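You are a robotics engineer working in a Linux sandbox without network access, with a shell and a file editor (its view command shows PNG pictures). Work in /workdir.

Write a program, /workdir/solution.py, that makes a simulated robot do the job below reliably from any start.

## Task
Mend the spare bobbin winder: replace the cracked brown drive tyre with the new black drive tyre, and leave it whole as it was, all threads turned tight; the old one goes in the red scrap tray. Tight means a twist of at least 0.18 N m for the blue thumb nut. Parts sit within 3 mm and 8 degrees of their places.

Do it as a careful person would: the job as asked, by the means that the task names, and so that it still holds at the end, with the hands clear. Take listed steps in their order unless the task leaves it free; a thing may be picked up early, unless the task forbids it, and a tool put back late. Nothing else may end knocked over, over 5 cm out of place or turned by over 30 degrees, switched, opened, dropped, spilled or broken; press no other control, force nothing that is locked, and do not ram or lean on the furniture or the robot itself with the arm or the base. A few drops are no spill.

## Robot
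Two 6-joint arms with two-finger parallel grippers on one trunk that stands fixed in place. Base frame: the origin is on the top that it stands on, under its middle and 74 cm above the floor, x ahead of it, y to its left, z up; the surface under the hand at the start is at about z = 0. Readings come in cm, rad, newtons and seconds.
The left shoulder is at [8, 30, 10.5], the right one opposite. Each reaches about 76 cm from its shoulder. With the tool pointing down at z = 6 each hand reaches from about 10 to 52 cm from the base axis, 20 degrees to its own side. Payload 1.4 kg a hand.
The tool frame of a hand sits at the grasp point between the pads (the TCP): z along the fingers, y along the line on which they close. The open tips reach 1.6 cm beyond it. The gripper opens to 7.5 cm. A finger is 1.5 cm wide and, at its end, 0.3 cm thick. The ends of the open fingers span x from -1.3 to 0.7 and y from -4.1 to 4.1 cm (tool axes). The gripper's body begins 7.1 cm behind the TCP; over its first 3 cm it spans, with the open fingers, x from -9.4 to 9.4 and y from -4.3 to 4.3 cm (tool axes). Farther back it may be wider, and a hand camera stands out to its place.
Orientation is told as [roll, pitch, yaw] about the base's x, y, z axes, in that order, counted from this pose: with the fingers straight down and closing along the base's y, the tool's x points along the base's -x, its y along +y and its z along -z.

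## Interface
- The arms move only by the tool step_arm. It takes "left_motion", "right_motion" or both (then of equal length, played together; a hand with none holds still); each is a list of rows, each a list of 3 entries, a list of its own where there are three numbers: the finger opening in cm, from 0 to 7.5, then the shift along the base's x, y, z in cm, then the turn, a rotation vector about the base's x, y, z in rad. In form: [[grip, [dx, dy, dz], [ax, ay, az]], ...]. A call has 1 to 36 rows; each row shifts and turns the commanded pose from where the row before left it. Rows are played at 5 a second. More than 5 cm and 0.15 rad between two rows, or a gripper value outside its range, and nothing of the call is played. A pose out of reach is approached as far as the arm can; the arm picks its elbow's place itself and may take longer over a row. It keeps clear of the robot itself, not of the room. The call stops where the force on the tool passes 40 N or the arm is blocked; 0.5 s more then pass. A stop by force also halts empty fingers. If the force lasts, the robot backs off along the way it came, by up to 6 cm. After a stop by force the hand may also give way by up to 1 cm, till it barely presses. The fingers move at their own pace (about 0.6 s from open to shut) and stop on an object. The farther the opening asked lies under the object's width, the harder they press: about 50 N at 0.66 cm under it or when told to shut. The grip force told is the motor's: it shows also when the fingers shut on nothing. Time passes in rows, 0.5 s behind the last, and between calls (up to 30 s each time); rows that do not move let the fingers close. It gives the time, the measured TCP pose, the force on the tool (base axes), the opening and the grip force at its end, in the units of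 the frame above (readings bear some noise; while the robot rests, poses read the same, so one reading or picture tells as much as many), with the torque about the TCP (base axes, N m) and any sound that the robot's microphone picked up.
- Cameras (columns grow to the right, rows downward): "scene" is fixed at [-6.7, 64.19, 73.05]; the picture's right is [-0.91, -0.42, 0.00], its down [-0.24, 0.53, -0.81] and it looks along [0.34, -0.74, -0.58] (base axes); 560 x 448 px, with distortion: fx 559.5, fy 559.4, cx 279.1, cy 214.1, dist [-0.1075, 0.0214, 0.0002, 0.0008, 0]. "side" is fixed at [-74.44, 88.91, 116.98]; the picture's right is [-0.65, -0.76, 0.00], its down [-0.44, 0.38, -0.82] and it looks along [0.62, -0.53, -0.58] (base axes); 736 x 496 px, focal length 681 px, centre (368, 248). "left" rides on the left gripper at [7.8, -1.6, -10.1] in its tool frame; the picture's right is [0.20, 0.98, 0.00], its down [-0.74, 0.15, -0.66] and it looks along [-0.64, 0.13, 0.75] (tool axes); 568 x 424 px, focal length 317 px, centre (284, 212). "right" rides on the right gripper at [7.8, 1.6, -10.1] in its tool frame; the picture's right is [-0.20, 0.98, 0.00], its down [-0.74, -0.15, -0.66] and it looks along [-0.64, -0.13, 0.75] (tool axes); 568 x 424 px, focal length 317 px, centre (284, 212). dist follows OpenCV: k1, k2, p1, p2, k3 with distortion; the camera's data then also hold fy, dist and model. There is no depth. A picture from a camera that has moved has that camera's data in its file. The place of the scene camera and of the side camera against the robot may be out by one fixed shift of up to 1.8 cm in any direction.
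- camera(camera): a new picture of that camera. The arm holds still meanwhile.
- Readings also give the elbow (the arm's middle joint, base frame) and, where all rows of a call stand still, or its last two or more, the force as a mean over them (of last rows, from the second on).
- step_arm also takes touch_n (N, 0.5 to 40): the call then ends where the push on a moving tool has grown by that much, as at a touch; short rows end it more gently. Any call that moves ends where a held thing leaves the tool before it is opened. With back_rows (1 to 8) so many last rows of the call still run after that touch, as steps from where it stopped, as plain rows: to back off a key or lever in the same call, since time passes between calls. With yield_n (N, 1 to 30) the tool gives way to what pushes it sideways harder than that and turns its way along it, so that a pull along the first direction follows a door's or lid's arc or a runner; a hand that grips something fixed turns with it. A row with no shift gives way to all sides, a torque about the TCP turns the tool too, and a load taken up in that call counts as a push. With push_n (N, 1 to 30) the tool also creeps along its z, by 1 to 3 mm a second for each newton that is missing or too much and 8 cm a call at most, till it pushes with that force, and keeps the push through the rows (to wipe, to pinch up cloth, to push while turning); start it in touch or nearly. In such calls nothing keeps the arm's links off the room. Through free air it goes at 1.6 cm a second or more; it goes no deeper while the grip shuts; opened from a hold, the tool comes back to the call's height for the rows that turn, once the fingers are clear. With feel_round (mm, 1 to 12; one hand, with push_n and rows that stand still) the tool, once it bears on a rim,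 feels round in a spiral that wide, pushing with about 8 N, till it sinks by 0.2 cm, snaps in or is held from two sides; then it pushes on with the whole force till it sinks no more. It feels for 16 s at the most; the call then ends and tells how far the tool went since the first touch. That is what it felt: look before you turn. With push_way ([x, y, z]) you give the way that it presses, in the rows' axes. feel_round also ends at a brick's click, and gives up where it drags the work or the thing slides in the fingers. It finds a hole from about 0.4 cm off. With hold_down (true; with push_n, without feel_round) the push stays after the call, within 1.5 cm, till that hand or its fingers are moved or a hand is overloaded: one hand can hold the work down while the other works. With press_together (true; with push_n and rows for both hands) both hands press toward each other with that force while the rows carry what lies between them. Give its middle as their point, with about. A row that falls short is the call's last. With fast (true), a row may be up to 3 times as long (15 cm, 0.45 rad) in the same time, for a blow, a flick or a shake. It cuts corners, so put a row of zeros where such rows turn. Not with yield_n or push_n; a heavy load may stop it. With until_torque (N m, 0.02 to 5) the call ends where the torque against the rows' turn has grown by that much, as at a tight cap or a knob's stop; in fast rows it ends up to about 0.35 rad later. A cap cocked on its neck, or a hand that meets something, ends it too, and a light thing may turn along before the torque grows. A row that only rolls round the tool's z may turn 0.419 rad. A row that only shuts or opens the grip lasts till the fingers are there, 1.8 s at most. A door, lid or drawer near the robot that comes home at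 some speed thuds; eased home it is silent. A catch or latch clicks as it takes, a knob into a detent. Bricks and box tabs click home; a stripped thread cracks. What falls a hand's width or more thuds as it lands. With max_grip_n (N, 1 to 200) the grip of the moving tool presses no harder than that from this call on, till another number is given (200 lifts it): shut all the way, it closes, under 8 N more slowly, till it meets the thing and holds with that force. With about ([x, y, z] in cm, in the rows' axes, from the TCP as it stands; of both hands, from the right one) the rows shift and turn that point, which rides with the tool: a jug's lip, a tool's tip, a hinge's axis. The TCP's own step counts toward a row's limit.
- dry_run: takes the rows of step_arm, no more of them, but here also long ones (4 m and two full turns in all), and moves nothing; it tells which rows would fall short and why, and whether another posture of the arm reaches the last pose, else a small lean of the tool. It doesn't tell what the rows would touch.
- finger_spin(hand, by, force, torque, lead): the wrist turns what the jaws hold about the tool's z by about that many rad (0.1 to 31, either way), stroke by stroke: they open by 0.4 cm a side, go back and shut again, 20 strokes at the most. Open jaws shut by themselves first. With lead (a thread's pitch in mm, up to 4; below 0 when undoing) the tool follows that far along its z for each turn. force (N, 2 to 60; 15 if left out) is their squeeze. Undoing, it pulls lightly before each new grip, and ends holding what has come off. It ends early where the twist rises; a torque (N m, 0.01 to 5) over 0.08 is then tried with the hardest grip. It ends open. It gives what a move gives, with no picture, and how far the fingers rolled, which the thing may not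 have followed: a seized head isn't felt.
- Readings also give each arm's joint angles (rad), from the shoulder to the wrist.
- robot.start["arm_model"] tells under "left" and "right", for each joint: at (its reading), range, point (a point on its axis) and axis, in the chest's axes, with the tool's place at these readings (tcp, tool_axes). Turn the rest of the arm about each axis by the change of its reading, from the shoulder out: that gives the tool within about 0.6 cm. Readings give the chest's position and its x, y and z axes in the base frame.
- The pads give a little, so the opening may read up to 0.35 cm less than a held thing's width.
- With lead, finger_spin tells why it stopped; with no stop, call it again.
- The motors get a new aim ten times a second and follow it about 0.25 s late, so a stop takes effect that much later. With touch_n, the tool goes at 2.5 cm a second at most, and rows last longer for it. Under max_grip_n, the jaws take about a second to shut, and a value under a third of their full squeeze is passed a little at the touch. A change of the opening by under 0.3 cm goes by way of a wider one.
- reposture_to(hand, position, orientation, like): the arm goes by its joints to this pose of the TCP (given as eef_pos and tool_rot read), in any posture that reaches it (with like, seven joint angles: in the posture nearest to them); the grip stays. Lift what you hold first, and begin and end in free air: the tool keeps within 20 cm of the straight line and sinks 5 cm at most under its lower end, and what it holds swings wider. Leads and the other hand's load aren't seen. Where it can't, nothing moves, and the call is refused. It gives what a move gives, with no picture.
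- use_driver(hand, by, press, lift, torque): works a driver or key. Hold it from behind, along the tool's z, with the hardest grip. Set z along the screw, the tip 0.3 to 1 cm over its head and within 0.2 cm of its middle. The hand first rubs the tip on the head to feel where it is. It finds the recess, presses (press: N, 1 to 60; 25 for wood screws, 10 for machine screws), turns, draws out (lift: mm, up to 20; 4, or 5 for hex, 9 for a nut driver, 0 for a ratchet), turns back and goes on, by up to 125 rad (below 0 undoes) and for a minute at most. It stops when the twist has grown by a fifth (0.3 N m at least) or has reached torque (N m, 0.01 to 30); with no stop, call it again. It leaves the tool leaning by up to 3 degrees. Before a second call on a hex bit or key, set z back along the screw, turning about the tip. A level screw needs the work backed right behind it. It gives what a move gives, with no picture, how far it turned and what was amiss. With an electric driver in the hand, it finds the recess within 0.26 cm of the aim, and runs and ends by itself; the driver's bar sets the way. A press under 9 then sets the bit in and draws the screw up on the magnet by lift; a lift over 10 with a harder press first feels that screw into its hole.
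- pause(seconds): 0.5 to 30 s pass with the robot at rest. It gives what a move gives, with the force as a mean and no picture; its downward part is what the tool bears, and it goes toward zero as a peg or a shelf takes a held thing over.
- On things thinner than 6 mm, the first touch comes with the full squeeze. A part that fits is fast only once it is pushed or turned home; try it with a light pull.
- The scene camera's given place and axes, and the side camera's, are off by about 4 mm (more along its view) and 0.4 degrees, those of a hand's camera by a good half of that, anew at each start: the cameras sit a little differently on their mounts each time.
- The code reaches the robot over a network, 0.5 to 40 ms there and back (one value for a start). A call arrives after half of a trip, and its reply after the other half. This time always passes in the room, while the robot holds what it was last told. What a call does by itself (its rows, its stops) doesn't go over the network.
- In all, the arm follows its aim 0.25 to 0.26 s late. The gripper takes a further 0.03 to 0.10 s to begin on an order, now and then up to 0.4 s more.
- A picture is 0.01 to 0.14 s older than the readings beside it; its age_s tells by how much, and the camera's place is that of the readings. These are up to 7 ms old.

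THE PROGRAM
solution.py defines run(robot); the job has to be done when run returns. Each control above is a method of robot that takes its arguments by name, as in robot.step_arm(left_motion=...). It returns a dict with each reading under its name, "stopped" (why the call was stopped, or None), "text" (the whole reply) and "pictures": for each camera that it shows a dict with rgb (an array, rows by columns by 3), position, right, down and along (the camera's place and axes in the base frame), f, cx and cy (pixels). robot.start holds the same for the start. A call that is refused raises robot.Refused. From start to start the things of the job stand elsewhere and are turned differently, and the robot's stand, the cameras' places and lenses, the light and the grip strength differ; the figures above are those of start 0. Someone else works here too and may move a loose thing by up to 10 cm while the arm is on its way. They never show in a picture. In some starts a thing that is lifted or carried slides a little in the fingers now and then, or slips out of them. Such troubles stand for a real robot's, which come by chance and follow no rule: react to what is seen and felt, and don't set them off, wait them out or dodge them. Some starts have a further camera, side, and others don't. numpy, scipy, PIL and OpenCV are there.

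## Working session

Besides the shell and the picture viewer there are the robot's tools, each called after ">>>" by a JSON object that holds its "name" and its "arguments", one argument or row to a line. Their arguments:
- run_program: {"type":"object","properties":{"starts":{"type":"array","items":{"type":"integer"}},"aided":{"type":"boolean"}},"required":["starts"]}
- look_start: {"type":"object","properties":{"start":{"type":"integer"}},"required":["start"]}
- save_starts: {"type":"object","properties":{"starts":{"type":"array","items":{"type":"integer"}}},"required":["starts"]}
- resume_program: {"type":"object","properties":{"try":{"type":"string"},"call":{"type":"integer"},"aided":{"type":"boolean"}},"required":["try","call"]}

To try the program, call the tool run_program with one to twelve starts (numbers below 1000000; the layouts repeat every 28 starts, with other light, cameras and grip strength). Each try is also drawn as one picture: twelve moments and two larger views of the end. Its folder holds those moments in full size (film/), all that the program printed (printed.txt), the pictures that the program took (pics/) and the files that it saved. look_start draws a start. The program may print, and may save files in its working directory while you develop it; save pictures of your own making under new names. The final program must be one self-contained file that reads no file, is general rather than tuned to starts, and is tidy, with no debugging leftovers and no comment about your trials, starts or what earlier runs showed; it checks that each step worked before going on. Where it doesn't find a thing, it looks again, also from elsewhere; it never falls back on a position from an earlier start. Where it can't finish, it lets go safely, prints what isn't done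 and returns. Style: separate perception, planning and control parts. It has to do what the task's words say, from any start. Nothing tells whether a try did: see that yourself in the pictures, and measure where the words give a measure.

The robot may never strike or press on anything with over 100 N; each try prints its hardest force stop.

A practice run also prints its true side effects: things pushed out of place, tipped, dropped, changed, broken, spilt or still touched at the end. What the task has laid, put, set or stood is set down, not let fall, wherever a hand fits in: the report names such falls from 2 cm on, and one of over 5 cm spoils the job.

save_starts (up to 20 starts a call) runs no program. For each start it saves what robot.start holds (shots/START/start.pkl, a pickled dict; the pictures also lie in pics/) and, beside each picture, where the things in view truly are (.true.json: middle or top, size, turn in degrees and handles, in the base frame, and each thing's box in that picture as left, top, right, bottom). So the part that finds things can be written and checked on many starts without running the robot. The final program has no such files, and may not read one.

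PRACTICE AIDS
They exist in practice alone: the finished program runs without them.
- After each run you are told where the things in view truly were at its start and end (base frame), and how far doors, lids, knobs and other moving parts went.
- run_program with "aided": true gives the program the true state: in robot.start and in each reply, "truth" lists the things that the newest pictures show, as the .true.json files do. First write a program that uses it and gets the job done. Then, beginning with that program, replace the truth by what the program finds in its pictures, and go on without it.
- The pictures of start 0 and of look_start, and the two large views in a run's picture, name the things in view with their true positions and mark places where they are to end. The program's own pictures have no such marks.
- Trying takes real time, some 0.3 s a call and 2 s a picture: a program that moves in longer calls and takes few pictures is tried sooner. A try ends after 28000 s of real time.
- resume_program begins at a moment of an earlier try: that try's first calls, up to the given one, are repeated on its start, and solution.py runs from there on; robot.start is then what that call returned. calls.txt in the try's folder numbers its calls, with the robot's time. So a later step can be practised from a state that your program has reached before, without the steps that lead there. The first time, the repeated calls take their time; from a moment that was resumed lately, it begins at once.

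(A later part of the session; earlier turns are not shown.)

```bash
cd /workdir && cat src/e_plan.py src/f_hand.py
```

```text
# ======================================================================================================
# Planning
# ======================================================================================================

# The grip frame sits between the fingertips, z up along a held part's axis, x away from the camera.
# The tool leans against it so that the wrist stands over the part, which spares the wrist's range.
GRIP_SLANT = 0.22
GRIP = Pose((-0.04, 0.0, 1.72), turn((0, GRIP_SLANT, 0)) @ TOOL_DOWN)
EYE = GRIP.local((7.8, 0.0, -10.0))
WIDE_OPEN = 7.5
JOINT_MARGIN = 0.07


class Arm:
    """An arm's kinematics, and what is known of how its true pose departs from the one it reads."""

    MOVING = [0, 1, 3, 4, 5, 6]

    def __init__(self, model, chest):
        self.points = np.array(model["point"])[self.MOVING] + chest
        self.axes = unit(np.array(model["axis"])[self.MOVING])
        self.rest = np.array(model["at"])[self.MOVING]
        self.ranges = np.array(model["range"])[self.MOVING]
        self.rest_tool = Pose(np.add(model["tcp"], chest), np.transpose(model["tool_axes"]))
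        self.base = self.points[0]
        wrist = self.points[5] + self.axes[5] * np.dot(self.points[4] - self.points[5], self.axes[5])
        self.wrist = self.rest_tool.local(wrist)
        self.links = np.linalg.norm(np.diff(np.vstack([self.points[1:4], wrist]), axis=0), axis=1)
        self.rest_bends = self.bends(self.rest_tool)
        self.shift, self.lean = np.zeros(3), np.zeros(3)

    def bearing(self, point):
        return float(np.arctan2(point[1] - self.base[1], point[0] - self.base[0]))

    def lean_at(self, point):
        return turn(turn(self.bearing(point) * UP) @ self.lean)

    def true_tool(self, read):
        return Pose(read.p + self.shift, self.lean_at(read.p) @ read.R)

    def read_tool(self, grip):
        tool = grip @ GRIP.inverse()
        return Pose(tool.p - self.shift, self.lean_at(tool.p - self.shift).T @ tool.R)

    def correct(self, read, truth):
        """Take it from now on that the tool, when it reads as given, is at the true pose."""
        self.shift = truth.p - read.p
        self.lean = turn(-self.bearing(read.p) * UP) @ turn_vector(truth.R @ read.R.T)

    def bends(self, tool):
        """The joints' angles, up to their zeros and senses, that give a tool pose; None if out of reach."""
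        upper, fore, neck = self.links
        wrist = tool.at(self.wrist)
        bearing = self.bearing(wrist)
        axes = turn(-bearing * UP) @ tool.R
        dip = np.arctan2(axes[0, 2], axes[2, 2]) % (2 * np.pi)
        out = level_distance(wrist, self.base) - level_distance(self.points[1], self.base) - neck * np.sin(dip)
        up = wrist[2] - self.points[1, 2] - neck * np.cos(dip)
        fold = (out ** 2 + up ** 2 - upper ** 2 - fore ** 2) / (2 * upper * fore)
        if abs(fold) > 0.97:
            return None
        elbow = np.arccos(fold)
        shoulder = np.arctan2(out, up) - np.arctan2(fore * np.sin(elbow), upper + fore * fold)
        back = np.array([np.cos(dip), 0, -np.sin(dip)])
        roll = np.arctan2(back @ axes[:, 1], back @ axes[:, 0])
        return np.array([bearing * self.axes[0, 2], shoulder, elbow, dip - shoulder - elbow, -np.arcsin(axes[1, 2]), -roll])

    def margin(self, grip):
        """How far the joints stay from their ends at a pose of the grip; below 0 where it can't be reached."""
        bends = self.bends(self.read_tool(grip))
        if bends is None:
            return -1.0
        joints = self.rest + bends - self.rest_bends
        return float(np.min([joints - self.ranges[:, 0], self.ranges[:, 1] - joints])) - JOINT_MARGIN

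    def overhang(self, grip):
        """How far the elbow swings out sideways past the shoulder's mount, into room that isn't known to be free."""
        bearing, shoulder = self.bends(self.read_tool(grip))[:2]
        out = level_distance(self.points[1], self.base) + self.links[0] * np.sin(shoulder)
        return max(out * np.sin(bearing * self.axes[0, 2]) * np.sign(self.base[1]) - 5.5, 0.0)

    def eased(self, grip, pivot=None):
        """The pose, leaned toward the shoulder about the pivot as far as it takes to reach it."""
        pivot = grip.p if pivot is None else pivot
        sideways = turn(self.bearing(grip.p) * UP)[:, 1]
        for angle in np.arange(0, 0.8, 0.04):
            lean = turn(-angle * sideways)
            leaned = Pose(pivot + lean @ (grip.p - pivot), lean @ grip.R)
            if self.margin(leaned) > -JOINT_MARGIN / 2:
                return leaned
        return grip

    def jacobian(self, joints):
        """Shift and turn of the tool for a small turn of each joint."""
        frame, points, axes = Pose(), [], []
        for point, axis, angle in zip(self.points, self.axes, joints - self.rest):
            points.append(frame.at(point))
            axes.append(frame.R @ axis)
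            frame = frame @ Pose(point, turn(axis * angle)) @ Pose(-point)
        return np.c_[np.cross(axes, frame.at(self.rest_tool.p) - np.array(points)), axes].T


def hand_hull(opening, held=None):
    """Points on the outside of the fingers, the gripper, the camera and a held part, in the grip frame."""
    points = [(x, y, -8.5) for x in (6.3, 9.4) for y in (-3, 0, 3)]
    for z, back, thick in ((1.6, -0.8, 0.3), (0.2, -1.8, 0.5), (-1.2, -3.1, 0.8), (-3.0, -4.7, 1.6), (-5.1, -6.6, 2.5)):
        points += [(x, side * (opening / 2 + y), z) for x in np.linspace(back, 0.6, 4) for y in (0, thick) for side in (-1, 1)]
    points += [(x, y * max(opening / 2 + 2.5, 4.3), -6.6) for x in np.linspace(-9.4, 0.6, 6) for y in np.linspace(-1, 1, 7)]
    points = GRIP.local(points)
    if held is not None:
        angle = np.arange(12) * np.pi / 6
        rim = held.part.shape.radius * np.c_[np.cos(angle), np.sin(angle), 0 * angle]
        points = np.vstack([points, held.pose.at(rim), held.pose.at(2 * held.part.middle)])
    return points


@dataclass
class Obstacle:
    """An upright prism over a rectangle that is grown by a radius."""
    pose: Pose
    half: tuple
    radius: float
    top: float

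    def distance(self, points):
        local = (points[..., :2] - self.pose.p[:2]) @ self.pose.R[:2, :2]
        return np.linalg.norm(np.maximum(np.abs(local) - self.half, 0), axis=-1) - self.radius


TRUNK = [Obstacle(Pose(), (0, 0), 5.4, 4.5), Obstacle(Pose(), (0, 0), 4.3, 11.5)]
MAST = Obstacle(Pose((-6, 0, 0)), (4.5, 0), 2.0, 60.0)
SHOULDERS = [Obstacle(Pose((6, y, 0)), (0, 0), 6.5, 18.0) for y in (-30, 30)]
ROBOT_ITSELF = [*TRUNK, MAST, *SHOULDERS]


class Bench:
    """Where things were last seen."""

    def __init__(self):
        self.winder = self.tray = None
        self.stack = {part: part.seat for part in (OLD_TYRE, PLATE, COLLAR, NUT)}  # heights on the spindle
        self.loose = {}   # poses of the parts that lie about
        self.missed = {}  # points at which parts went missing
        self.bare_mat = np.zeros(CELLS.shape[:2], bool)

    def on_spindle(self, height):
        return self.winder @ raised(height)

    @property
    def body(self):
        top = self.winder.p[2] + BODY_HEIGHT + 0.4
        return Obstacle(self.winder @ Pose(BODY_SHAPE.middle), BODY_SHAPE.half[:2], 0.0, top)

    @property
    def covers(self):
        """The winder, as something that may hide a loose part."""
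        model = winder_model(self.stack) + [(Block(BODY_SHAPE.middle, 2 * BODY_SHAPE.half, 0.3), Pose())]
        return [(shape, self.winder @ pose) for shape, pose in model]

    def grounds(self, near, within):
        """A grid of points round a place on which a part may rest, on the mat or on the winder's body."""
        steps = np.arange(-10, 11, 5)
        points = [np.r_[near[:2] + step, MAT_TOP] for step in product(steps, steps) if length(step) <= within]
        return ([point for point in points if self.body.distance(point) > -1]
                + [point + BODY_HEIGHT * UP for point in points if self.body.distance(point) < 2])

    def obstacles(self, but=None):
        found = [Obstacle(Pose(pose.p), (0, 0), part.shape.radius, pose.p[2] + part.extent(pose.axis, UP))
                 for part, pose in self.loose.items() if part is not but]
        if self.tray is not None:
            x, y = np.divide(TRAY_SIZE, 2) - 0.15
            found += [Obstacle(self.tray @ Pose(middle), half, 0.15, MAT_TOP + TRAY_HEIGHT)
                      for side in (-1, 1) for middle, half in (((side * x, 0, 0), (0, y)), ((0, side * y, 0), (x, 0)))]
        if self.winder is not None:
            foot = self.winder.p[2]
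            found += [self.body, Obstacle(self.winder @ BOBBIN_PLACE, (0, 0), 1.1, foot + 5.4),
                      Obstacle(self.winder, (0, 0), HUB_SHAPE.radius, foot + HUB_HEIGHT),
                      Obstacle(self.winder, (0, 0), 0.8, foot + SPINDLE_HEIGHT)]
            found += [Obstacle(self.winder, (0, 0), part.shape.radius, foot + height + part.shape.height + 0.15)
                      for part, height in self.stack.items()]
        return found


def room(points, obstacles):
    """The least clearance between points and obstacles."""
    return min(float(np.maximum(thing.distance(points), points[:, 2] - thing.top).min()) for thing in obstacles)


def lift_needed(points, obstacles, beside=2.2, above=1.2):
    """How far the points must rise to pass over the obstacles."""
    return max([0.0] + [float(np.max((thing.top + above - points[:, 2]) * (thing.distance(points) < beside)))
                        for thing in obstacles])


def plan_route(arm, start, goal, hull, obstacles, keep_low):
    """Waypoints that rise from the start, pass over what is in the way, and come down on the goal."""
    twists = [wrap(pose.yaw - arm.bearing(pose.p)) for pose in (start, goal)]
    count = 2 + int(max(level_distance(start.p, goal.p) / 1.5, abs(twists[1] - twists[0]) / 0.12))
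    poses = []
    for share in np.linspace(0, 1, count):
        point = start.p + share * (goal.p - start.p)
        yaw = arm.bearing(point) + twists[0] + share * (twists[1] - twists[0])
        poses.append(upright(point, yaw, unit(start.axis + share * (goal.axis - start.axis))))
    heights = np.array([pose.p[2] + lift_needed(pose.at(hull), obstacles + TRUNK) for pose in poses])
    if keep_low:
        heights = np.minimum(np.maximum.accumulate(heights), np.maximum.accumulate(heights[::-1])[::-1])
    else:
        heights[:] = heights.max()
    return [arm.eased(Pose(np.r_[pose.p[:2], height], pose.R)) for pose, height in zip(poses, heights)] + [goal]


def plan_swivel(start, goal, angle):
    """Waypoints from one pose to another close by that turn about the upright the long way, by about the angle."""
    angle += wrap(goal.yaw - start.yaw - angle)
    return [upright(start.p + share * (goal.p - start.p), start.yaw + share * angle,
                    unit(start.axis + share * (goal.axis - start.axis)))
            for share in np.linspace(0, 1, int(abs(angle) / 0.125) + 2)[1:]]


@dataclass
class Grasp:
    score: float
    pose: Pose  # of the grip
    band: Band


def plan_grasps(arm, pose, band, pitch, obstacles, least_room=0.15):
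    """The grasps of a part at a pose that are in reach and clear, pitched about the line on which the fingers close."""
    middle, hull = pose.at(band.height * UP), hand_hull(band.opening)
    bearing, outward = arm.bearing(middle), 1.5 * unit(middle - arm.base)
    bulk, sight_line = np.linalg.norm(hull, axis=1) > 7, np.outer(np.linspace(0.1, 0.8, 8), EYE)
    for yaw in bearing + 0.15 * np.arange(-21, 21):
        grip = upright(middle, yaw, pose.axis) @ pitched(pitch) @ raised(-band.depth)
        if arm.margin(grip) < 0:
            continue
        margin = min(arm.margin(grip.shifted(shift)) for shift in (-outward, outward, outward + 5 * UP))
        points = grip.at(hull)
        clearance = min(room(points, obstacles), room(points, ROBOT_ITSELF) - 1.0, points[bulk, 2].min() - MAT_TOP - 1.0)
        if margin > 0 and clearance > least_room:
            blind = room(grip.at(sight_line), obstacles) < 0
            awkward = 0.3 * abs(wrap(grip.yaw - bearing)) + 8 * abs(grip.R[2, 1]) + 2 * arm.overhang(grip) + 3 * blind
            yield Grasp(min(clearance, 2.5, 20 * clearance - 2.85) + 6 * min(margin, 0.2) - awkward, grip, band)


def plan_picking(bench, arm, part):
    """The grasps of a loose part, the best first; the hand pitches against it where it can't get at it squarely."""
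    pose, grasps = bench.loose[part], []
    lean = angle_between(pose.axis, UP)
    obstacles = [thing for thing in bench.obstacles(but=part) if thing.top > part.ground(pose)[2] + 0.9]
    ways = [(part.band, pitch) for pitch in np.arange(-1.2, 1.1 if part.rim else 1.5, 0.2)]
    if part.rim and lean > 0.5:
        ways += [(part.rim, pitch) for pitch in np.arange(-2.6, 2.7, 0.2)]
    for band, pitch in ways:
        for grasp in plan_grasps(arm, pose if lean > 0.12 else Pose(pose.p), band, pitch, obstacles, -0.25):
            grasp.score -= 10 * abs(pitch) + 8 * angle_between(grasp.pose.axis, UP) ** 2
            grasps.append(grasp)
    return sorted(grasps, key=lambda grasp: -grasp.score)


def plan_laying(arm, part, band, spot, obstacles, held_pitch=0.0):
    """The grasps with which a held part is laid on a spot, the best first; where the hand can't level it, it leans."""
    grasps = []
    for pitch in [*np.linspace(held_pitch, 0, int(abs(held_pitch) / 0.1) + 1), -0.2]:
        rest = Pose(spot + part.extent(pitched(pitch - held_pitch).axis, -UP) * UP)
        for grasp in plan_grasps(arm, rest, band, pitch, obstacles):
            grasp.score -= 10 * abs(pitch - held_pitch)
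            grasps.append(grasp)
    return sorted(grasps, key=lambda grasp: -grasp.score)


def plan_strokes(arm, foot, pitch=0.0):
    """The widest range of the grip's yaw in which the arm reaches the whole length of the spindle."""
    bearing = arm.bearing(foot)
    best, run = (bearing, bearing), []
    for yaw in bearing + np.arange(-1.7, 1.71, 0.1):
        if all(arm.margin(upright(foot + height * UP, yaw) @ pitched(pitch)) > 0.04 for height in (4.0, SPINDLE_HEIGHT + 1.2)):
            run.append(yaw)
            if run[-1] - run[0] > best[1] - best[0]:
                best = run[0], run[-1]
        else:
            run = []
    return best


def plan_parking(bench, arms, part, obstacles):
    """A bare spot of the mat near the winder at which all the arms can grip the part; None if there is none."""
    bare = cv2.morphologyEx(bench.bare_mat.astype(np.uint8), cv2.MORPH_CLOSE, np.ones((3, 3), np.uint8))
    free = CELL * cv2.distanceTransform(bare, cv2.DIST_L2, 5)
    for thing in obstacles:
        free = np.minimum(free, thing.distance(CELLS))
    spots, free = CELLS[::4, ::4].reshape(-1, 2), free[::4, ::4].ravel() - part.shape.radius
    merit = np.minimum(free, 3.5) - 0.1 * np.linalg.norm(spots - bench.winder.p[:2], axis=1)
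    for arm in arms:
        merit -= 0.25 * np.maximum(np.linalg.norm(spots - arm.base[:2], axis=1) - 40, 0)
    choices = []
    for index in [index for index in np.argsort(-merit) if free[index] > 0.8][:150]:
        grasps = [plan_laying(arm, part, part.band, np.r_[spots[index], MAT_TOP], obstacles) for arm in arms]
        if all(grasps):
            choices.append((merit[index] + min(each[0].score for each in grasps), index))
        if len(choices) == 20:
            break
    return np.r_[spots[max(choices)[1]], MAT_TOP] if choices else None


def plan_views(arm, point, height, hull, obstacles, eyes):
    """Poses of the grip, about so high over a point, from which the camera sees it past the fingers, as (score, pose).

    eyes: places from which it has been seen already.
    """
    views, bearing = [], arm.bearing(point)
    for twist, beyond in product(np.linspace(-1.6, 1.6, 9), (0.0, 3.0)):
        ahead = turn((bearing + twist) * UP)[:, 0]
        grip = arm.eased(upright(point + height * UP + (beyond + 3.8 - 0.6 * height) * ahead, bearing + twist), point)
        grip = arm.eased(grip.shifted(lift_needed(grip.at(hull), obstacles) * UP))
        if arm.margin(grip) > -JOINT_MARGIN / 2:
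            awkward = (0.5 * abs(twist) + 0.4 * beyond + 4 * angle_between(grip.axis, UP) + 2 * arm.overhang(grip)
                       + 0.3 * abs(grip.p[2] - point[2] - height) + 0.1 * level_distance(arm.base, point))
            novelty = min([12.0] + [level_distance(grip.at(EYE), eye) for eye in eyes])
            views.append((min(room(grip.at(hull), ROBOT_ITSELF), 4.0) + 0.5 * novelty - awkward, grip))
    return views


# ======================================================================================================
# Control: one hand
# ======================================================================================================

class Setback(Exception):
    """A step didn't work and may be tried again."""


class Missing(Setback):
    """A part is no longer at the point where it was."""

    def __init__(self, part, point, how):
        super().__init__(f"the {part.name} {how}")
        self.part, self.point = part, point


@dataclass
class Held:
    part: Part
    band: Band
    pose: Pose    # in the grip frame
    width: float  # between the fingers

    @property
    def pitch(self):
        """By how much the grip has to pitch to hold the part level."""
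        return -float(np.arctan2(self.pose.axis[0], self.pose.axis[2]))


class Hand:
    """Moves one grip frame, allowing for the soft joints, and takes that hand's pictures.

    A joint moves only once its command leads it by more than its friction; a lead beyond that presses.
    """

    ROW_SHIFT, ROW_TURN, MOST_ROWS = 2.0, 0.13, 36
    SQUEEZE = 30.0

    def __init__(self, robot, side):
        self.robot, self.side, self.reply = robot, side, robot.start
        self.arm = Arm(robot.start["arm_model"][side], np.array(robot.start["chest position"]))
        self.opening, self.held = WIDE_OPEN, None
        self.home = self.pose
        camera = self.read_tool.inverse() @ View(robot.start["pictures"][side]).camera
        self.mount = Pose((7.81, np.copysign(1.62, camera.p[1]), -10.03), camera.R)
        self.friction, self.lead = np.zeros(6), np.zeros(6)

    # ---- readings ----

    def reading(self, name):
        return np.array(self.reply[f"{self.side}_{name}"], float)

    @property
    def read_tool(self):
        axes = Rotation.from_euler("xyz", self.reading("tool_rot")).as_matrix() @ TOOL_DOWN
        return Pose(self.reading("eef_pos"), axes)

    @property
    def pose(self):
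        return self.arm.true_tool(self.read_tool) @ GRIP

    @property
    def joints(self):
        return self.reading("joint angles")[Arm.MOVING]

    @property
    def width(self):
        return float(self.reading("gripper_width"))

    @property
    def twist(self):
        """The torque against a clockwise turn about the upright, with the wrist's own friction in it."""
        return float(self.reading("wrist_torque")[2])

    @property
    def hull(self):
        return hand_hull(max(self.width, self.opening), self.held)

    def holding_over(self, point, axes):
        """The pose of the grip, with these axes, at which the held part would rest on a point."""
        return Pose(point - self.held.part.ground(Pose(R=axes) @ self.held.pose), axes)

    def holding_level(self, point, yaw):
        """The pose of the grip, turned to about this yaw, that puts the held part level at a point."""
        axes = turn(yaw * UP) @ swing(self.held.pose.axis, UP)
        return Pose(point - axes @ self.held.pose.p, axes)

    def picture(self):
        return self.robot.camera(camera=self.side)["pictures"][self.side]

    def look(self):
        """Take a picture; a held part's seat in the fingers is measured anew from it."""
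        view = View(self.picture(), self.arm.true_tool(self.read_tool), self.width, self.mount)
        if self.held:
            fit = track_held(view, self.held)
            if fit.quality > PART_QUALITY:
                self.held.pose = fit.pose
            view = view.past([(self.held.part.shape, self.pose @ self.held.pose)])
        return view

    # ---- moving ----

    def play(self, steps, **options):
        """Play steps of the tool's command; tells whether they all ran."""
        totals = np.cumsum([np.zeros(6)] + list(steps), axis=0)
        steps = np.diff(np.c_[totals[:, :3].round(2), totals[:, 3:].round(3)], axis=0)
        for first in range(0, len(steps), self.MOST_ROWS):
            batch = steps[first:first + self.MOST_ROWS]
            aim = self.read_tool.moved(self.arm.jacobian(self.joints) @ self.lead)
            for step in batch:
                aim = aim.moved(step)
            rows = [[float(self.opening), step[:3].tolist(), step[3:].tolist()] for step in batch]
            try:
                self.reply = self.robot.step_arm(**{f"{self.side}_motion": rows}, **options)
            except self.robot.Refused as refusal:
                raise Setback(f"a move of the {self.side} arm was refused ({refusal})") from refusal
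            self.lead = np.linalg.pinv(self.arm.jacobian(self.joints)) @ self.read_tool.step_to(aim)
            cut_short = self.reply["stopped"] is not None or "out of reach" in self.reply["text"]
            if cut_short:
                self.lead = np.zeros(6)
            if self.held and self.width < self.held.width - 0.6:
                lost, self.held = self.held, None
                self.set_opening(lost.band.opening)
                raise Missing(lost.part, self.pose.p, "slipped out of the fingers")
            if cut_short:
                return False
        return True

    def split(self, step, shift=4.5, angle=0.145):
        count = int(max(length(step[:3]) / shift, length(step[3:]) / angle)) + 1
        return [step / count] * count

    def steps_through(self, poses, pace=ROW_TURN):
        """Steps of the command that take the grip through the poses, led ahead by what friction swallows."""
        tool, joints, steps = self.read_tool, self.joints, []
        aim, trail = tool.moved(self.arm.jacobian(joints) @ self.lead), np.clip(self.lead, -self.friction, self.friction)
        for pose in poses:
            for step in self.split(tool.step_to(self.arm.read_tool(pose)), self.ROW_SHIFT, pace):
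                tool, jacobian = tool.moved(step), self.arm.jacobian(joints)
                change = np.linalg.pinv(jacobian, 1e-3) @ step
                joints = joints + change
                trail += (0.85 * np.sign(change) * self.friction - trail) * np.minimum(np.abs(change) / 0.002, 1.0)
                target = tool.moved(jacobian @ trail)
                steps += self.split(aim.step_to(target))
                aim = target
        return steps

    def follow(self, poses):
        """Go through free air by way of the poses; one that is just out of reach is passed by."""
        poses = [self.arm.eased(pose) for pose in poses]
        for _ in range(3):
            if self.play(self.steps_through(poses)):
                self.lead = np.clip(self.lead, -self.friction, self.friction)
                return
            stopped = self.reply["stopped"]
            gaps = [length(self.pose.step_to(pose) * (1, 1, 1, 10, 10, 10)) for pose in poses]
            poses = poses[np.argmin(gaps) + 2:] or poses[-1:]
            if stopped:
                break
        if gaps[-1] > 1.5:
            raise Setback(f"the {self.side} arm stopped on its way ({stopped or 'out of reach'})")

    def reaches(self, poses):
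        """Ask the robot, without moving, whether the arm can go by way of the poses."""
        stride = 1 + len(poses) // self.MOST_ROWS
        tools = [self.read_tool] + [self.arm.read_tool(pose) for pose in poses[::-stride][::-1]]
        steps = [before.step_to(after) for before, after in zip(tools, tools[1:])]
        rows = [[float(self.opening), step[:3].tolist(), step[3:].tolist()] for step in steps]
        return "fall short" not in self.robot.dry_run(**{f"{self.side}_motion": rows})["text"]

    def nudge(self, shift):
        self.play(self.steps_through([self.arm.eased(self.pose.shifted(shift))]))

    def push(self, shift):
        """Shift the command alone, whether or not the hand follows."""
        self.play(self.split(np.r_[shift, 0, 0, 0], self.ROW_SHIFT))

    def feel_along(self, way, most, stride=0.35):
        """Go a way in short steps, by so much at most, until something holds the hand back; tells whether it does."""
        start, lag, forces = self.pose.p, 0.0, []
        while (self.pose.p - start) @ way < most:
            before = self.pose.p
            (self.push if forces else self.nudge)(stride * way)
            lag = max(0.7 * lag + stride - (self.pose.p - before) @ way, 0.0)
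            forces.append(-self.reading("contact_force") @ way)
            if len(forces) > 1 and (lag > 1.25 * stride or lag > 0.7 * stride and forces[-1] > np.median(forces[:-1]) + 3.0):
                return True
        return False

    def relax(self):
        """Bring the command back to where the hand is, so that it presses on nothing."""
        self.play(self.split(-self.arm.jacobian(self.joints) @ self.lead))

    def screw(self, angle, pace=ROW_TURN, press=0.0, **options):
        """Turn the held nut about its upright axis, following its thread; tells whether it turned all the way."""
        start, centre, poses = self.pose, self.pose.at(self.held.pose.p), []
        for part in np.linspace(0, angle, int(abs(angle) / (0.97 * pace)) + 2)[1:]:
            spin, rise = turn(part * UP), THREAD_PITCH * part / (2 * np.pi) - press
            poses.append(Pose(centre + spin @ (start.p - centre) + rise * UP, spin @ start.R))
        return self.play(self.steps_through(poses, pace), **options)

    # ---- gripping ----

    def set_opening(self, opening, **options):
        self.opening = float(np.clip(opening, 0, WIDE_OPEN))
        self.play([np.zeros(6)], **options)

    def close_on(self, part, band, pose):
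        """Shut the fingers on a part that was seen at the pose, and check by their opening that they hold it alone."""
        self.relax()
        self.set_opening(0, max_grip_n=self.SQUEEZE)
        if not -0.5 < self.width - band.width < 0.06:
            self.set_opening(max(self.width, band.width) + 2)
            raise Missing(part, pose.p, "isn't between the fingers")
        inside = self.pose.inverse() @ pose
        self.held = Held(part, band, Pose(inside.p * (1, 0, 1), inside.R), self.width)

    def let_go(self, gap):
        self.relax()
        self.held = None
        self.set_opening(self.width + gap)

    def calibrate(self):
        """Measure the joints' friction, and how the camera sits against the fingers."""
        change = 0.05 * np.array([1, -1, 1, -0.8, 0.8, 1])
        leads = []
        for sense in (1, -1, 1, -1):
            self.play([self.arm.jacobian(self.joints + sense * change / 2) @ (sense * change / 4)] * 4)
            leads.append(self.lead)
        self.friction = np.clip(np.abs(np.diff(leads, axis=0)).mean(0) / 2, 0.002, 0.025)
        self.lead = -np.sign(change) * self.friction
        scenes = []
        for opening in (2.0, 4.5, WIDE_OPEN):
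            self.set_opening(opening)
            scenes.append((View(self.picture(), Pose(), mount=self.mount), [(Fingers(self.width), Pose())]))
        fit = fit_outline(scenes, Pose(), spread_of(0.2, 0.2, 0.003, 0.003), reach=8)
        if fit.quality > 0.5:
            self.mount = fit.pose.inverse() @ self.mount
```

```bash
cd /workdir && sed -n 1,400p src/g_job.py
```

```text
# ======================================================================================================
# Control: getting about and looking
# ======================================================================================================

class Scout:
    """Takes the hands about the bench, and keeps the record of the bench up to date by looking."""

    SEARCH_POINTS = [(x, y) for y in (0, -14, 14, -27) for x in (34, 18)]

    def __init__(self, robot):
        self.robot, self.bench = robot, Bench()
        self.hands = [Hand(robot, side) for side in ("right", "left")]
        self.camera_shifts = {name: np.zeros(3) for name in ("scene", "side") if name in robot.start["pictures"]}
        self.worker, self.helper = self.hands

    @property
    def holder(self):
        return next((hand for hand in self.hands if hand.held), None)

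    def other(self, hand):
        return self.helper if hand is self.worker else self.worker

    def route(self, hand, goal):
        """Take the other hand out of the way, and give this one's waypoints to a goal."""
        self.withdraw(self.other(hand))
        return plan_route(hand.arm, hand.pose, goal, hand.hull, self.bench.obstacles(), bool(hand.held))

    def travel(self, hand, goal):
        hand.follow(self.route(hand, goal))

    def withdraw(self, hand):
        if length(hand.pose.p - hand.home.p) > 4:
            hand.follow(plan_route(hand.arm, hand.pose, hand.home, hand.hull, self.bench.obstacles(), False))

    def look_at(self, point, height, hand=None, unlike=()):
        """Take a picture from about so high over a point, unlike the views given; None if no hand gets there."""
        hand, eyes, options = hand or self.holder, [view.camera.p for view in unlike], []
        for each in [hand] if hand else self.hands:
            if not each.held:
                each.opening = WIDE_OPEN
            options += [(*view, each) for view in plan_views(each.arm, point, height, each.hull, self.bench.obstacles(), eyes)]
        for _, grip, hand in sorted(options, key=lambda option: -option[0]):
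            route = self.route(hand, grip)
            if hand.reaches(route):
                hand.follow(route)
                return hand.look()
        return None

    def fixed_view(self, name):
        view = View(self.robot.camera(camera=name)["pictures"][name])
        view.camera = view.camera.shifted(self.camera_shifts[name])
        return view

    def search_views(self, near=None):
        """Views for a search: of the place where the thing was, then from the fixed cameras, then of the whole bench."""
        def from_over(points):
            return filter(None, (self.look_at(np.r_[point[:2], MAT_TOP], 13.5) for point in points))

        points = self.SEARCH_POINTS
        if near is not None:
            yield from from_over([near])
            points = sorted(points, key=lambda point: level_distance(point, near))
        for hand in self.hands:
            if not hand.held:
                self.withdraw(hand)
        yield from map(self.fixed_view, self.camera_shifts)
        yield from from_over(points)

    def note_bare_mat(self, view):
        self.bench.bare_mat |= from_above(view, "green", MAT_TOP)[1]

    # ---- the winder ----

    def take_bearings(self, hand, view, seen):
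        """The winder stands upright on the mat: correct the arm's readings by how its camera saw it."""
        tool = Pose(view.tool.p, swing(seen.axis, UP) @ view.tool.R)
        winder = tool @ view.tool.inverse() @ seen
        if hand is self.worker or level_distance(winder.p, self.bench.winder.p) > 3.5:
            self.bench.winder = Pose(np.r_[winder.p[:2], MAT_TOP], winder.R)
        tool = tool.shifted(self.bench.winder.p - winder.p)
        hand.arm.correct(hand.read_tool, tool)
        return view.taken_from(tool)

    def spindle_feet(self, view, near, within):
        """Places at which the spindle may stand, going by one view."""
        nuts = spot_part(view, NUT, MAT_TOP + NUT.seat, cells_near(near, within)) if NUT in self.bench.stack else []
        mat = mat_region(self.bench.bare_mat | from_above(view, "green", MAT_TOP)[1], 1.0)
        return ([nut - NUT.seat * UP for score, nut in nuts if score > 0.75]
                or spot_winder(view, mat & cells_near(near, within + 8)))

    def sight_winder(self, hand, foot):
        """Look for the winder from close by, with its spindle standing about at foot; tells whether it is there."""
        view = self.look_at(foot + 6 * UP, 7.0, hand)
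        if view is None:
            return False
        fits = [acquire_winder(view, self.bench.stack, guess) for guess in self.spindle_feet(view, foot, 6.0) + [foot]]
        best = max(fits, key=lambda fit: fit.quality)
        if best.quality > WINDER_QUALITY:
            self.note_bare_mat(self.take_bearings(hand, view, best.pose))
        return best.quality > WINDER_QUALITY

    def choose_worker(self, foot):
        """The hand that can turn farther round the spindle works on it."""
        worker, helper = (np.ptp(plan_strokes(hand.arm, foot)) for hand in (self.worker, self.helper))
        if helper > worker + 0.15:
            self.worker, self.helper = self.helper, self.worker

    def find_winder(self):
        if self.bench.winder is None:
            feet = (foot for view in self.search_views() for foot in self.spindle_feet(view, CELLS.mean((0, 1)), 24.0))
        else:
            last = self.bench.winder.p
            feet = chain([last], (foot for view in self.search_views(last) for foot in self.spindle_feet(view, last, 15.0)))
        for foot in feet:
            self.choose_worker(foot)
            if self.sight_winder(self.holder or self.worker, foot):
                return self.choose_worker(self.bench.winder.p)
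        raise Setback("the winder can't be found")

    def watch_winder(self, hand):
        """Take a picture at the winder, and take the hand's bearings from it."""
        view = hand.look()
        model, spread = winder_model(self.bench.stack), spread_of(0.3, 0.2, 0.01, 0.03)
        fit = track(view, model, self.bench.winder, spread, 0.72)
        if fit.quality < 0.5:
            raise Setback("the winder isn't where it was")
        return self.take_bearings(hand, view, fit.pose)

    def brief(self, hand):
        """Let a hand that hasn't seen the winder yet take its bearings from it."""
        if not hand.arm.lean.any():
            self.sight_winder(hand, self.bench.winder.p)

    def survey(self):
        """Find the winder, and line the fixed cameras up on it."""
        views = {name: self.fixed_view(name) for name in self.camera_shifts}
        self.find_winder()
        for name, view in views.items():
            for _, nut in spot_part(view, NUT, MAT_TOP + NUT.seat, cells_near(self.bench.winder.p, 4.0))[:1]:
                shift = self.bench.on_spindle(NUT.seat).p - nut
                self.camera_shifts[name] += shift
                view.camera = view.camera.shifted(shift)
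                self.note_bare_mat(view)

    # ---- the other things ----

    def find_tray(self):
        for view in self.search_views(self.bench.tray and self.bench.tray.p):
            tray = spot_tray(view)
            if tray is not None:
                self.bench.tray = tray
                return
        raise Setback("the red scrap tray can't be found")

    def spot_loose(self, view, part):
        """Where a loose part may lie, going by one view, as (score, point): on the winder's body, on the mat or beside it."""
        view, region = view.past(self.bench.covers), mat_region(self.bench.bare_mat, 6.0)
        for thing in ROBOT_ITSELF:
            region &= thing.distance(CELLS) > 1
        spots = spot_part(view, part, MAT_TOP + BODY_HEIGHT, self.bench.body.distance(CELLS) < 0)
        return sorted(spots + spot_part(view, part, MAT_TOP, region), key=lambda spot: -spot[0])

    def likely_places(self, part, near):
        """Search the bench for a loose part; gives likely places as they show, and the doubtful ones last."""
        doubtful = []
        for view in self.search_views(near):
            spots = self.spot_loose(view, part)
            yield from (point for score, point in spots if score > 0.7)
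            doubtful += spots
        yield from (point for score, point in sorted(doubtful, key=lambda spot: -spot[0]) if score > 0.4)

    def examine(self, part, point, within, sides):
        """Look for a loose part round a point, from so many sides at least; gives the view that shows it, or None."""
        bench, views, found = self.bench, [], []
        while len(views) < (3 if found else sides):
            view = self.look_at(point, 6.5 + within / 2, unlike=views)
            if view is None:
                break
            views.append(view.past(bench.covers))
            fits = [fit for fit in acquire_part(views[-1], part, Pose(point), within, bench.grounds(point, within))
                    if all(level_distance(fit.pose.p, other.p) > 2.0 for other in bench.loose.values())]
            if fits and fits[0].quality > SURE_QUALITY:
                bench.loose[part] = fits[0].pose
                return view
            found += [(fit.pose, view) for fit in fits[:3]]
        qualities = [quality_in(views, part, pose) for pose, _ in found]
        if max(qualities, default=0) < 0.55:
            return None
        bench.loose[part], view = found[np.argmax(qualities)]
        return view

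    def find_part(self, part):
        """Find a loose part: round the point where it went missing, or else anywhere; gives the view that shows it."""
        missed, tried, view = self.bench.missed.get(part), [], None
        if missed is not None:
            for hand in (self.helper, self.worker):
                self.brief(hand)
            view = self.examine(part, np.r_[missed[:2], MAT_TOP], 10.0, 3)
        places = self.likely_places(part, missed)
        while view is None:
            point = next(places, None)
            if point is None:
                raise Setback(f"the {part.name} can't be found")
            if all(length(point - other) > 2.5 for other in tried):
                tried.append(point)
                view = self.examine(part, point, 4.9, 1)
        return view


# ======================================================================================================
# Control: handling the parts
# ======================================================================================================

HOVER = 4.5


def steer(hand, aim, tolerance, tries=4):
    """Look and correct until the grip is at the pose that aim gives from a fresh picture."""
    for _ in range(tries):
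        goal = aim()
        step = hand.pose.step_to(goal)
        if length(step[:2]) < tolerance and abs(step[2]) < max(tolerance, 0.13) and length(step[3:5]) < 0.04:
            return
        hand.follow([goal])


class Carrier:
    """Picks loose parts up from the bench and sets them down."""

    def __init__(self, scout):
        self.scout, self.bench = scout, scout.bench
        self.failed_grasps = []

    def feasible(self, hand, grasps):
        """The best of the grasps that the arm can really go to, those like one that failed last; None if there is none."""
        def failures(grasp):
            return sum(length(grasp.pose.step_to(other) * (1, 1, 1, 4, 4, 4)) < 2.0 for other in self.failed_grasps)

        for grasp in sorted(grasps, key=lambda grasp: 4 * failures(grasp) - grasp.score)[:25]:
            if hand.reaches(self.scout.route(hand, grasp.pose @ raised(HOVER)) + [grasp.pose @ raised(-1.0)]):
                return grasp
        return None

    def grasp_for(self, hand, part):
        return self.feasible(hand, plan_picking(self.bench, hand.arm, part))

    def picker(self, part, wanted):
        """The hand that is to pick a loose part up: the wanted one, unless the other gets at it far better."""
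        grasp, other = self.grasp_for(wanted, part), self.scout.other(wanted)
        if grasp is None:
            return other
        rival = grasp.score < -6 and self.grasp_for(other, part)
        return other if rival and rival.score > grasp.score + 3 else wanted

    def look_for(self, hand, part):
        """Take a picture of a loose part; if it lies by the winder, take the hand's bearings from that too."""
        if self.bench.body.distance(self.bench.loose[part].p) < part.shape.radius:
            with suppress(Setback):
                return self.scout.watch_winder(hand).past(self.bench.covers)
        return hand.look().past(self.bench.covers)

    def hover_over(self, hand, part):
        """Bring the open hand over a loose part, following it if it has been moved; gives the grasp."""
        hand.opening = WIDE_OPEN
        for _ in range(5):
            grasp, expected = self.grasp_for(hand, part), self.bench.loose[part]
            if grasp is None:
                raise Missing(part, expected.p, f"lies where the {hand.side} hand can't get at it")
            self.scout.travel(hand, grasp.pose @ raised(HOVER))
            fits = acquire_part(self.look_for(hand, part), part, expected, 12.0)
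            if not fits:
                self.failed_grasps.append(grasp.pose)
                raise Missing(part, expected.p, "isn't where it was")
            seen = self.bench.loose[part] = fits[0].pose
            if length(seen.p - expected.p) < 1.5 and angle_between(seen.axis, expected.axis) < 0.1:
                break
        return grasp

    def pick_up(self, hand, part):
        loose, grasp = self.bench.loose, self.hover_over(hand, part)
        band, axis = grasp.band, grasp.pose.axis

        def over_band(height):
            return Pose(loose[part].at(band.height * UP) + height * axis, grasp.pose.R)

        def aim(height):
            fit = track(self.look_for(hand, part), part.model, loose[part], spread_of(0.3, 0.15, 0.02), 0.6)
            if fit.quality > PART_QUALITY:
                loose[part] = fit.pose
            elif fit.samples:
                raise Missing(part, loose[part].p, "isn't where it was")
            return over_band(height)

        self.failed_grasps.append(grasp.pose)
        top = part.extent(loose[part].axis, axis) - band.height * loose[part].axis @ axis
        hand.opening = band.opening
        hand.follow([over_band(top + 0.6)])
        steer(hand, lambda: aim(top + 0.5), 0.25)
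        hand.follow([over_band(0.4 - band.depth)])
        hand.feel_along(-axis, over_band(-0.2 - band.depth).local(hand.pose.p)[2])
        hand.relax()
        miss = hand.pose.local(aim(-band.depth).p)
        if abs(miss[0]) > 0.3 + 0.06 * band.width or not -0.4 < miss[2] < 0.85:
            raise Missing(part, loose[part].p, "isn't between the fingers")
        hand.close_on(part, band, loose.pop(part))
        hand.follow([hand.pose.shifted(2.0 * UP)])
        hand.look()
        self.failed_grasps.clear()

    def carry_over(self, hand, spot):
        """Carry the held part to where it can be lowered on to a spot, and look down; None if it can't get there."""
        held = hand.held
        grasp = self.feasible(hand, plan_laying(hand.arm, held.part, held.band, spot, self.bench.obstacles(), held.pitch))
        if grasp is None:
            return None
        self.scout.travel(hand, hand.holding_over(spot + 3.5 * UP, grasp.pose.R))
        return hand.look()

    def set_down(self, hand, spot):
        """Lower the held part from over a spot until it rests there, and let go."""
        part = hand.held.part
        hand.follow([hand.holding_over(spot + 1.0 * UP, hand.pose.R)])
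        if not hand.feel_along(-UP, 3.2):
            raise Setback(f"nothing bears the {part.name} where it was to be set down")
        rest = Pose(part.ground(hand.pose @ hand.held.pose))
        hand.let_go(1.2)
        self.bench.loose[part] = rest
        hand.follow([hand.pose.shifted(HOVER * UP)])

    def parking_spot(self, part, hands):
        """Where to lay a part; the small ones leave room for passing a tyre from hand to hand, if they can."""
        obstacles, arms = self.bench.obstacles(), [hand.arm for hand in hands]
        if part.shape is not TYRE_SHAPE:
            passing = plan_parking(self.bench, [hand.arm for hand in self.scout.hands], OLD_TYRE, obstacles)
            if passing is not None:
                kept = Obstacle(Pose(passing), (0, 0), TYRE_SHAPE.radius + 0.5, MAT_TOP + TYRE_SHAPE.height)
                spot = plan_parking(self.bench, arms, part, obstacles + [kept])
                if spot is not None:
                    return spot
        return plan_parking(self.bench, arms, part, obstacles)

    def park(self, hand, hands):
        """Lay the held part on a bare spot of the mat that all of these hands reach."""
        part = hand.held.part
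        for _ in range(6):
            spot = self.parking_spot(part, hands)
            if spot is None:
                break
            view = self.carry_over(hand, spot)
            if view is None:
                self.bench.bare_mat &= ~cells_near(spot, 1.0)
                continue
            seen, green = from_above(view, "green", MAT_TOP)
            under = seen & cells_near(spot, part.shape.radius + 0.8)
            if np.sum(under & ~green) <= 0.1 * np.sum(under):
                return self.set_down(hand, spot)
            self.bench.bare_mat &= green | ~(seen & cells_near(spot, 8.0))
        raise Setback(f"there is no room on the mat for the {part.name}")

    def lay_in_tray(self, hand):
        """Lay the held tyre in the middle of the tray."""
        for _ in range(4):
            expected = self.bench.tray
            view = self.carry_over(hand, expected.at(TRAY_FLOOR * UP))
            if view is None:
                raise Setback(f"the {hand.side} hand doesn't reach the tray")
            tray = spot_tray(view)
            if tray is None:
                self.scout.find_tray()
                continue
            self.bench.tray = tray
            if level_distance(tray.p, expected.p) < 1.5:
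                return self.set_down(hand, tray.at(TRAY_FLOOR * UP))
        raise Setback("the tray isn't where it was")


class Fitter:
    """Takes parts off the spindle and threads them on."""

    def __init__(self, scout):
        self.scout, self.bench = scout, scout.bench

    @property
    def hand(self):
        return self.scout.worker

    def yaw_range(self):
        return plan_strokes(self.hand.arm, self.bench.winder.p, self.hand.held.pitch if self.hand.held else 0.0)

    def spindle_yaw(self):
        return float(np.clip(self.hand.arm.bearing(self.bench.winder.p), *self.yaw_range()))

    def on_axis(self, height, yaw):
        return upright(self.bench.on_spindle(height).p, yaw)

    def holding_on_axis(self, height, yaw, offset=0.0):
        """The grip that holds the part level on the spindle's axis; the offset counts away from the camera."""
        return self.hand.holding_level(self.on_axis(height, yaw).at((offset, 0, 0)), yaw)

    def held_height(self):
```

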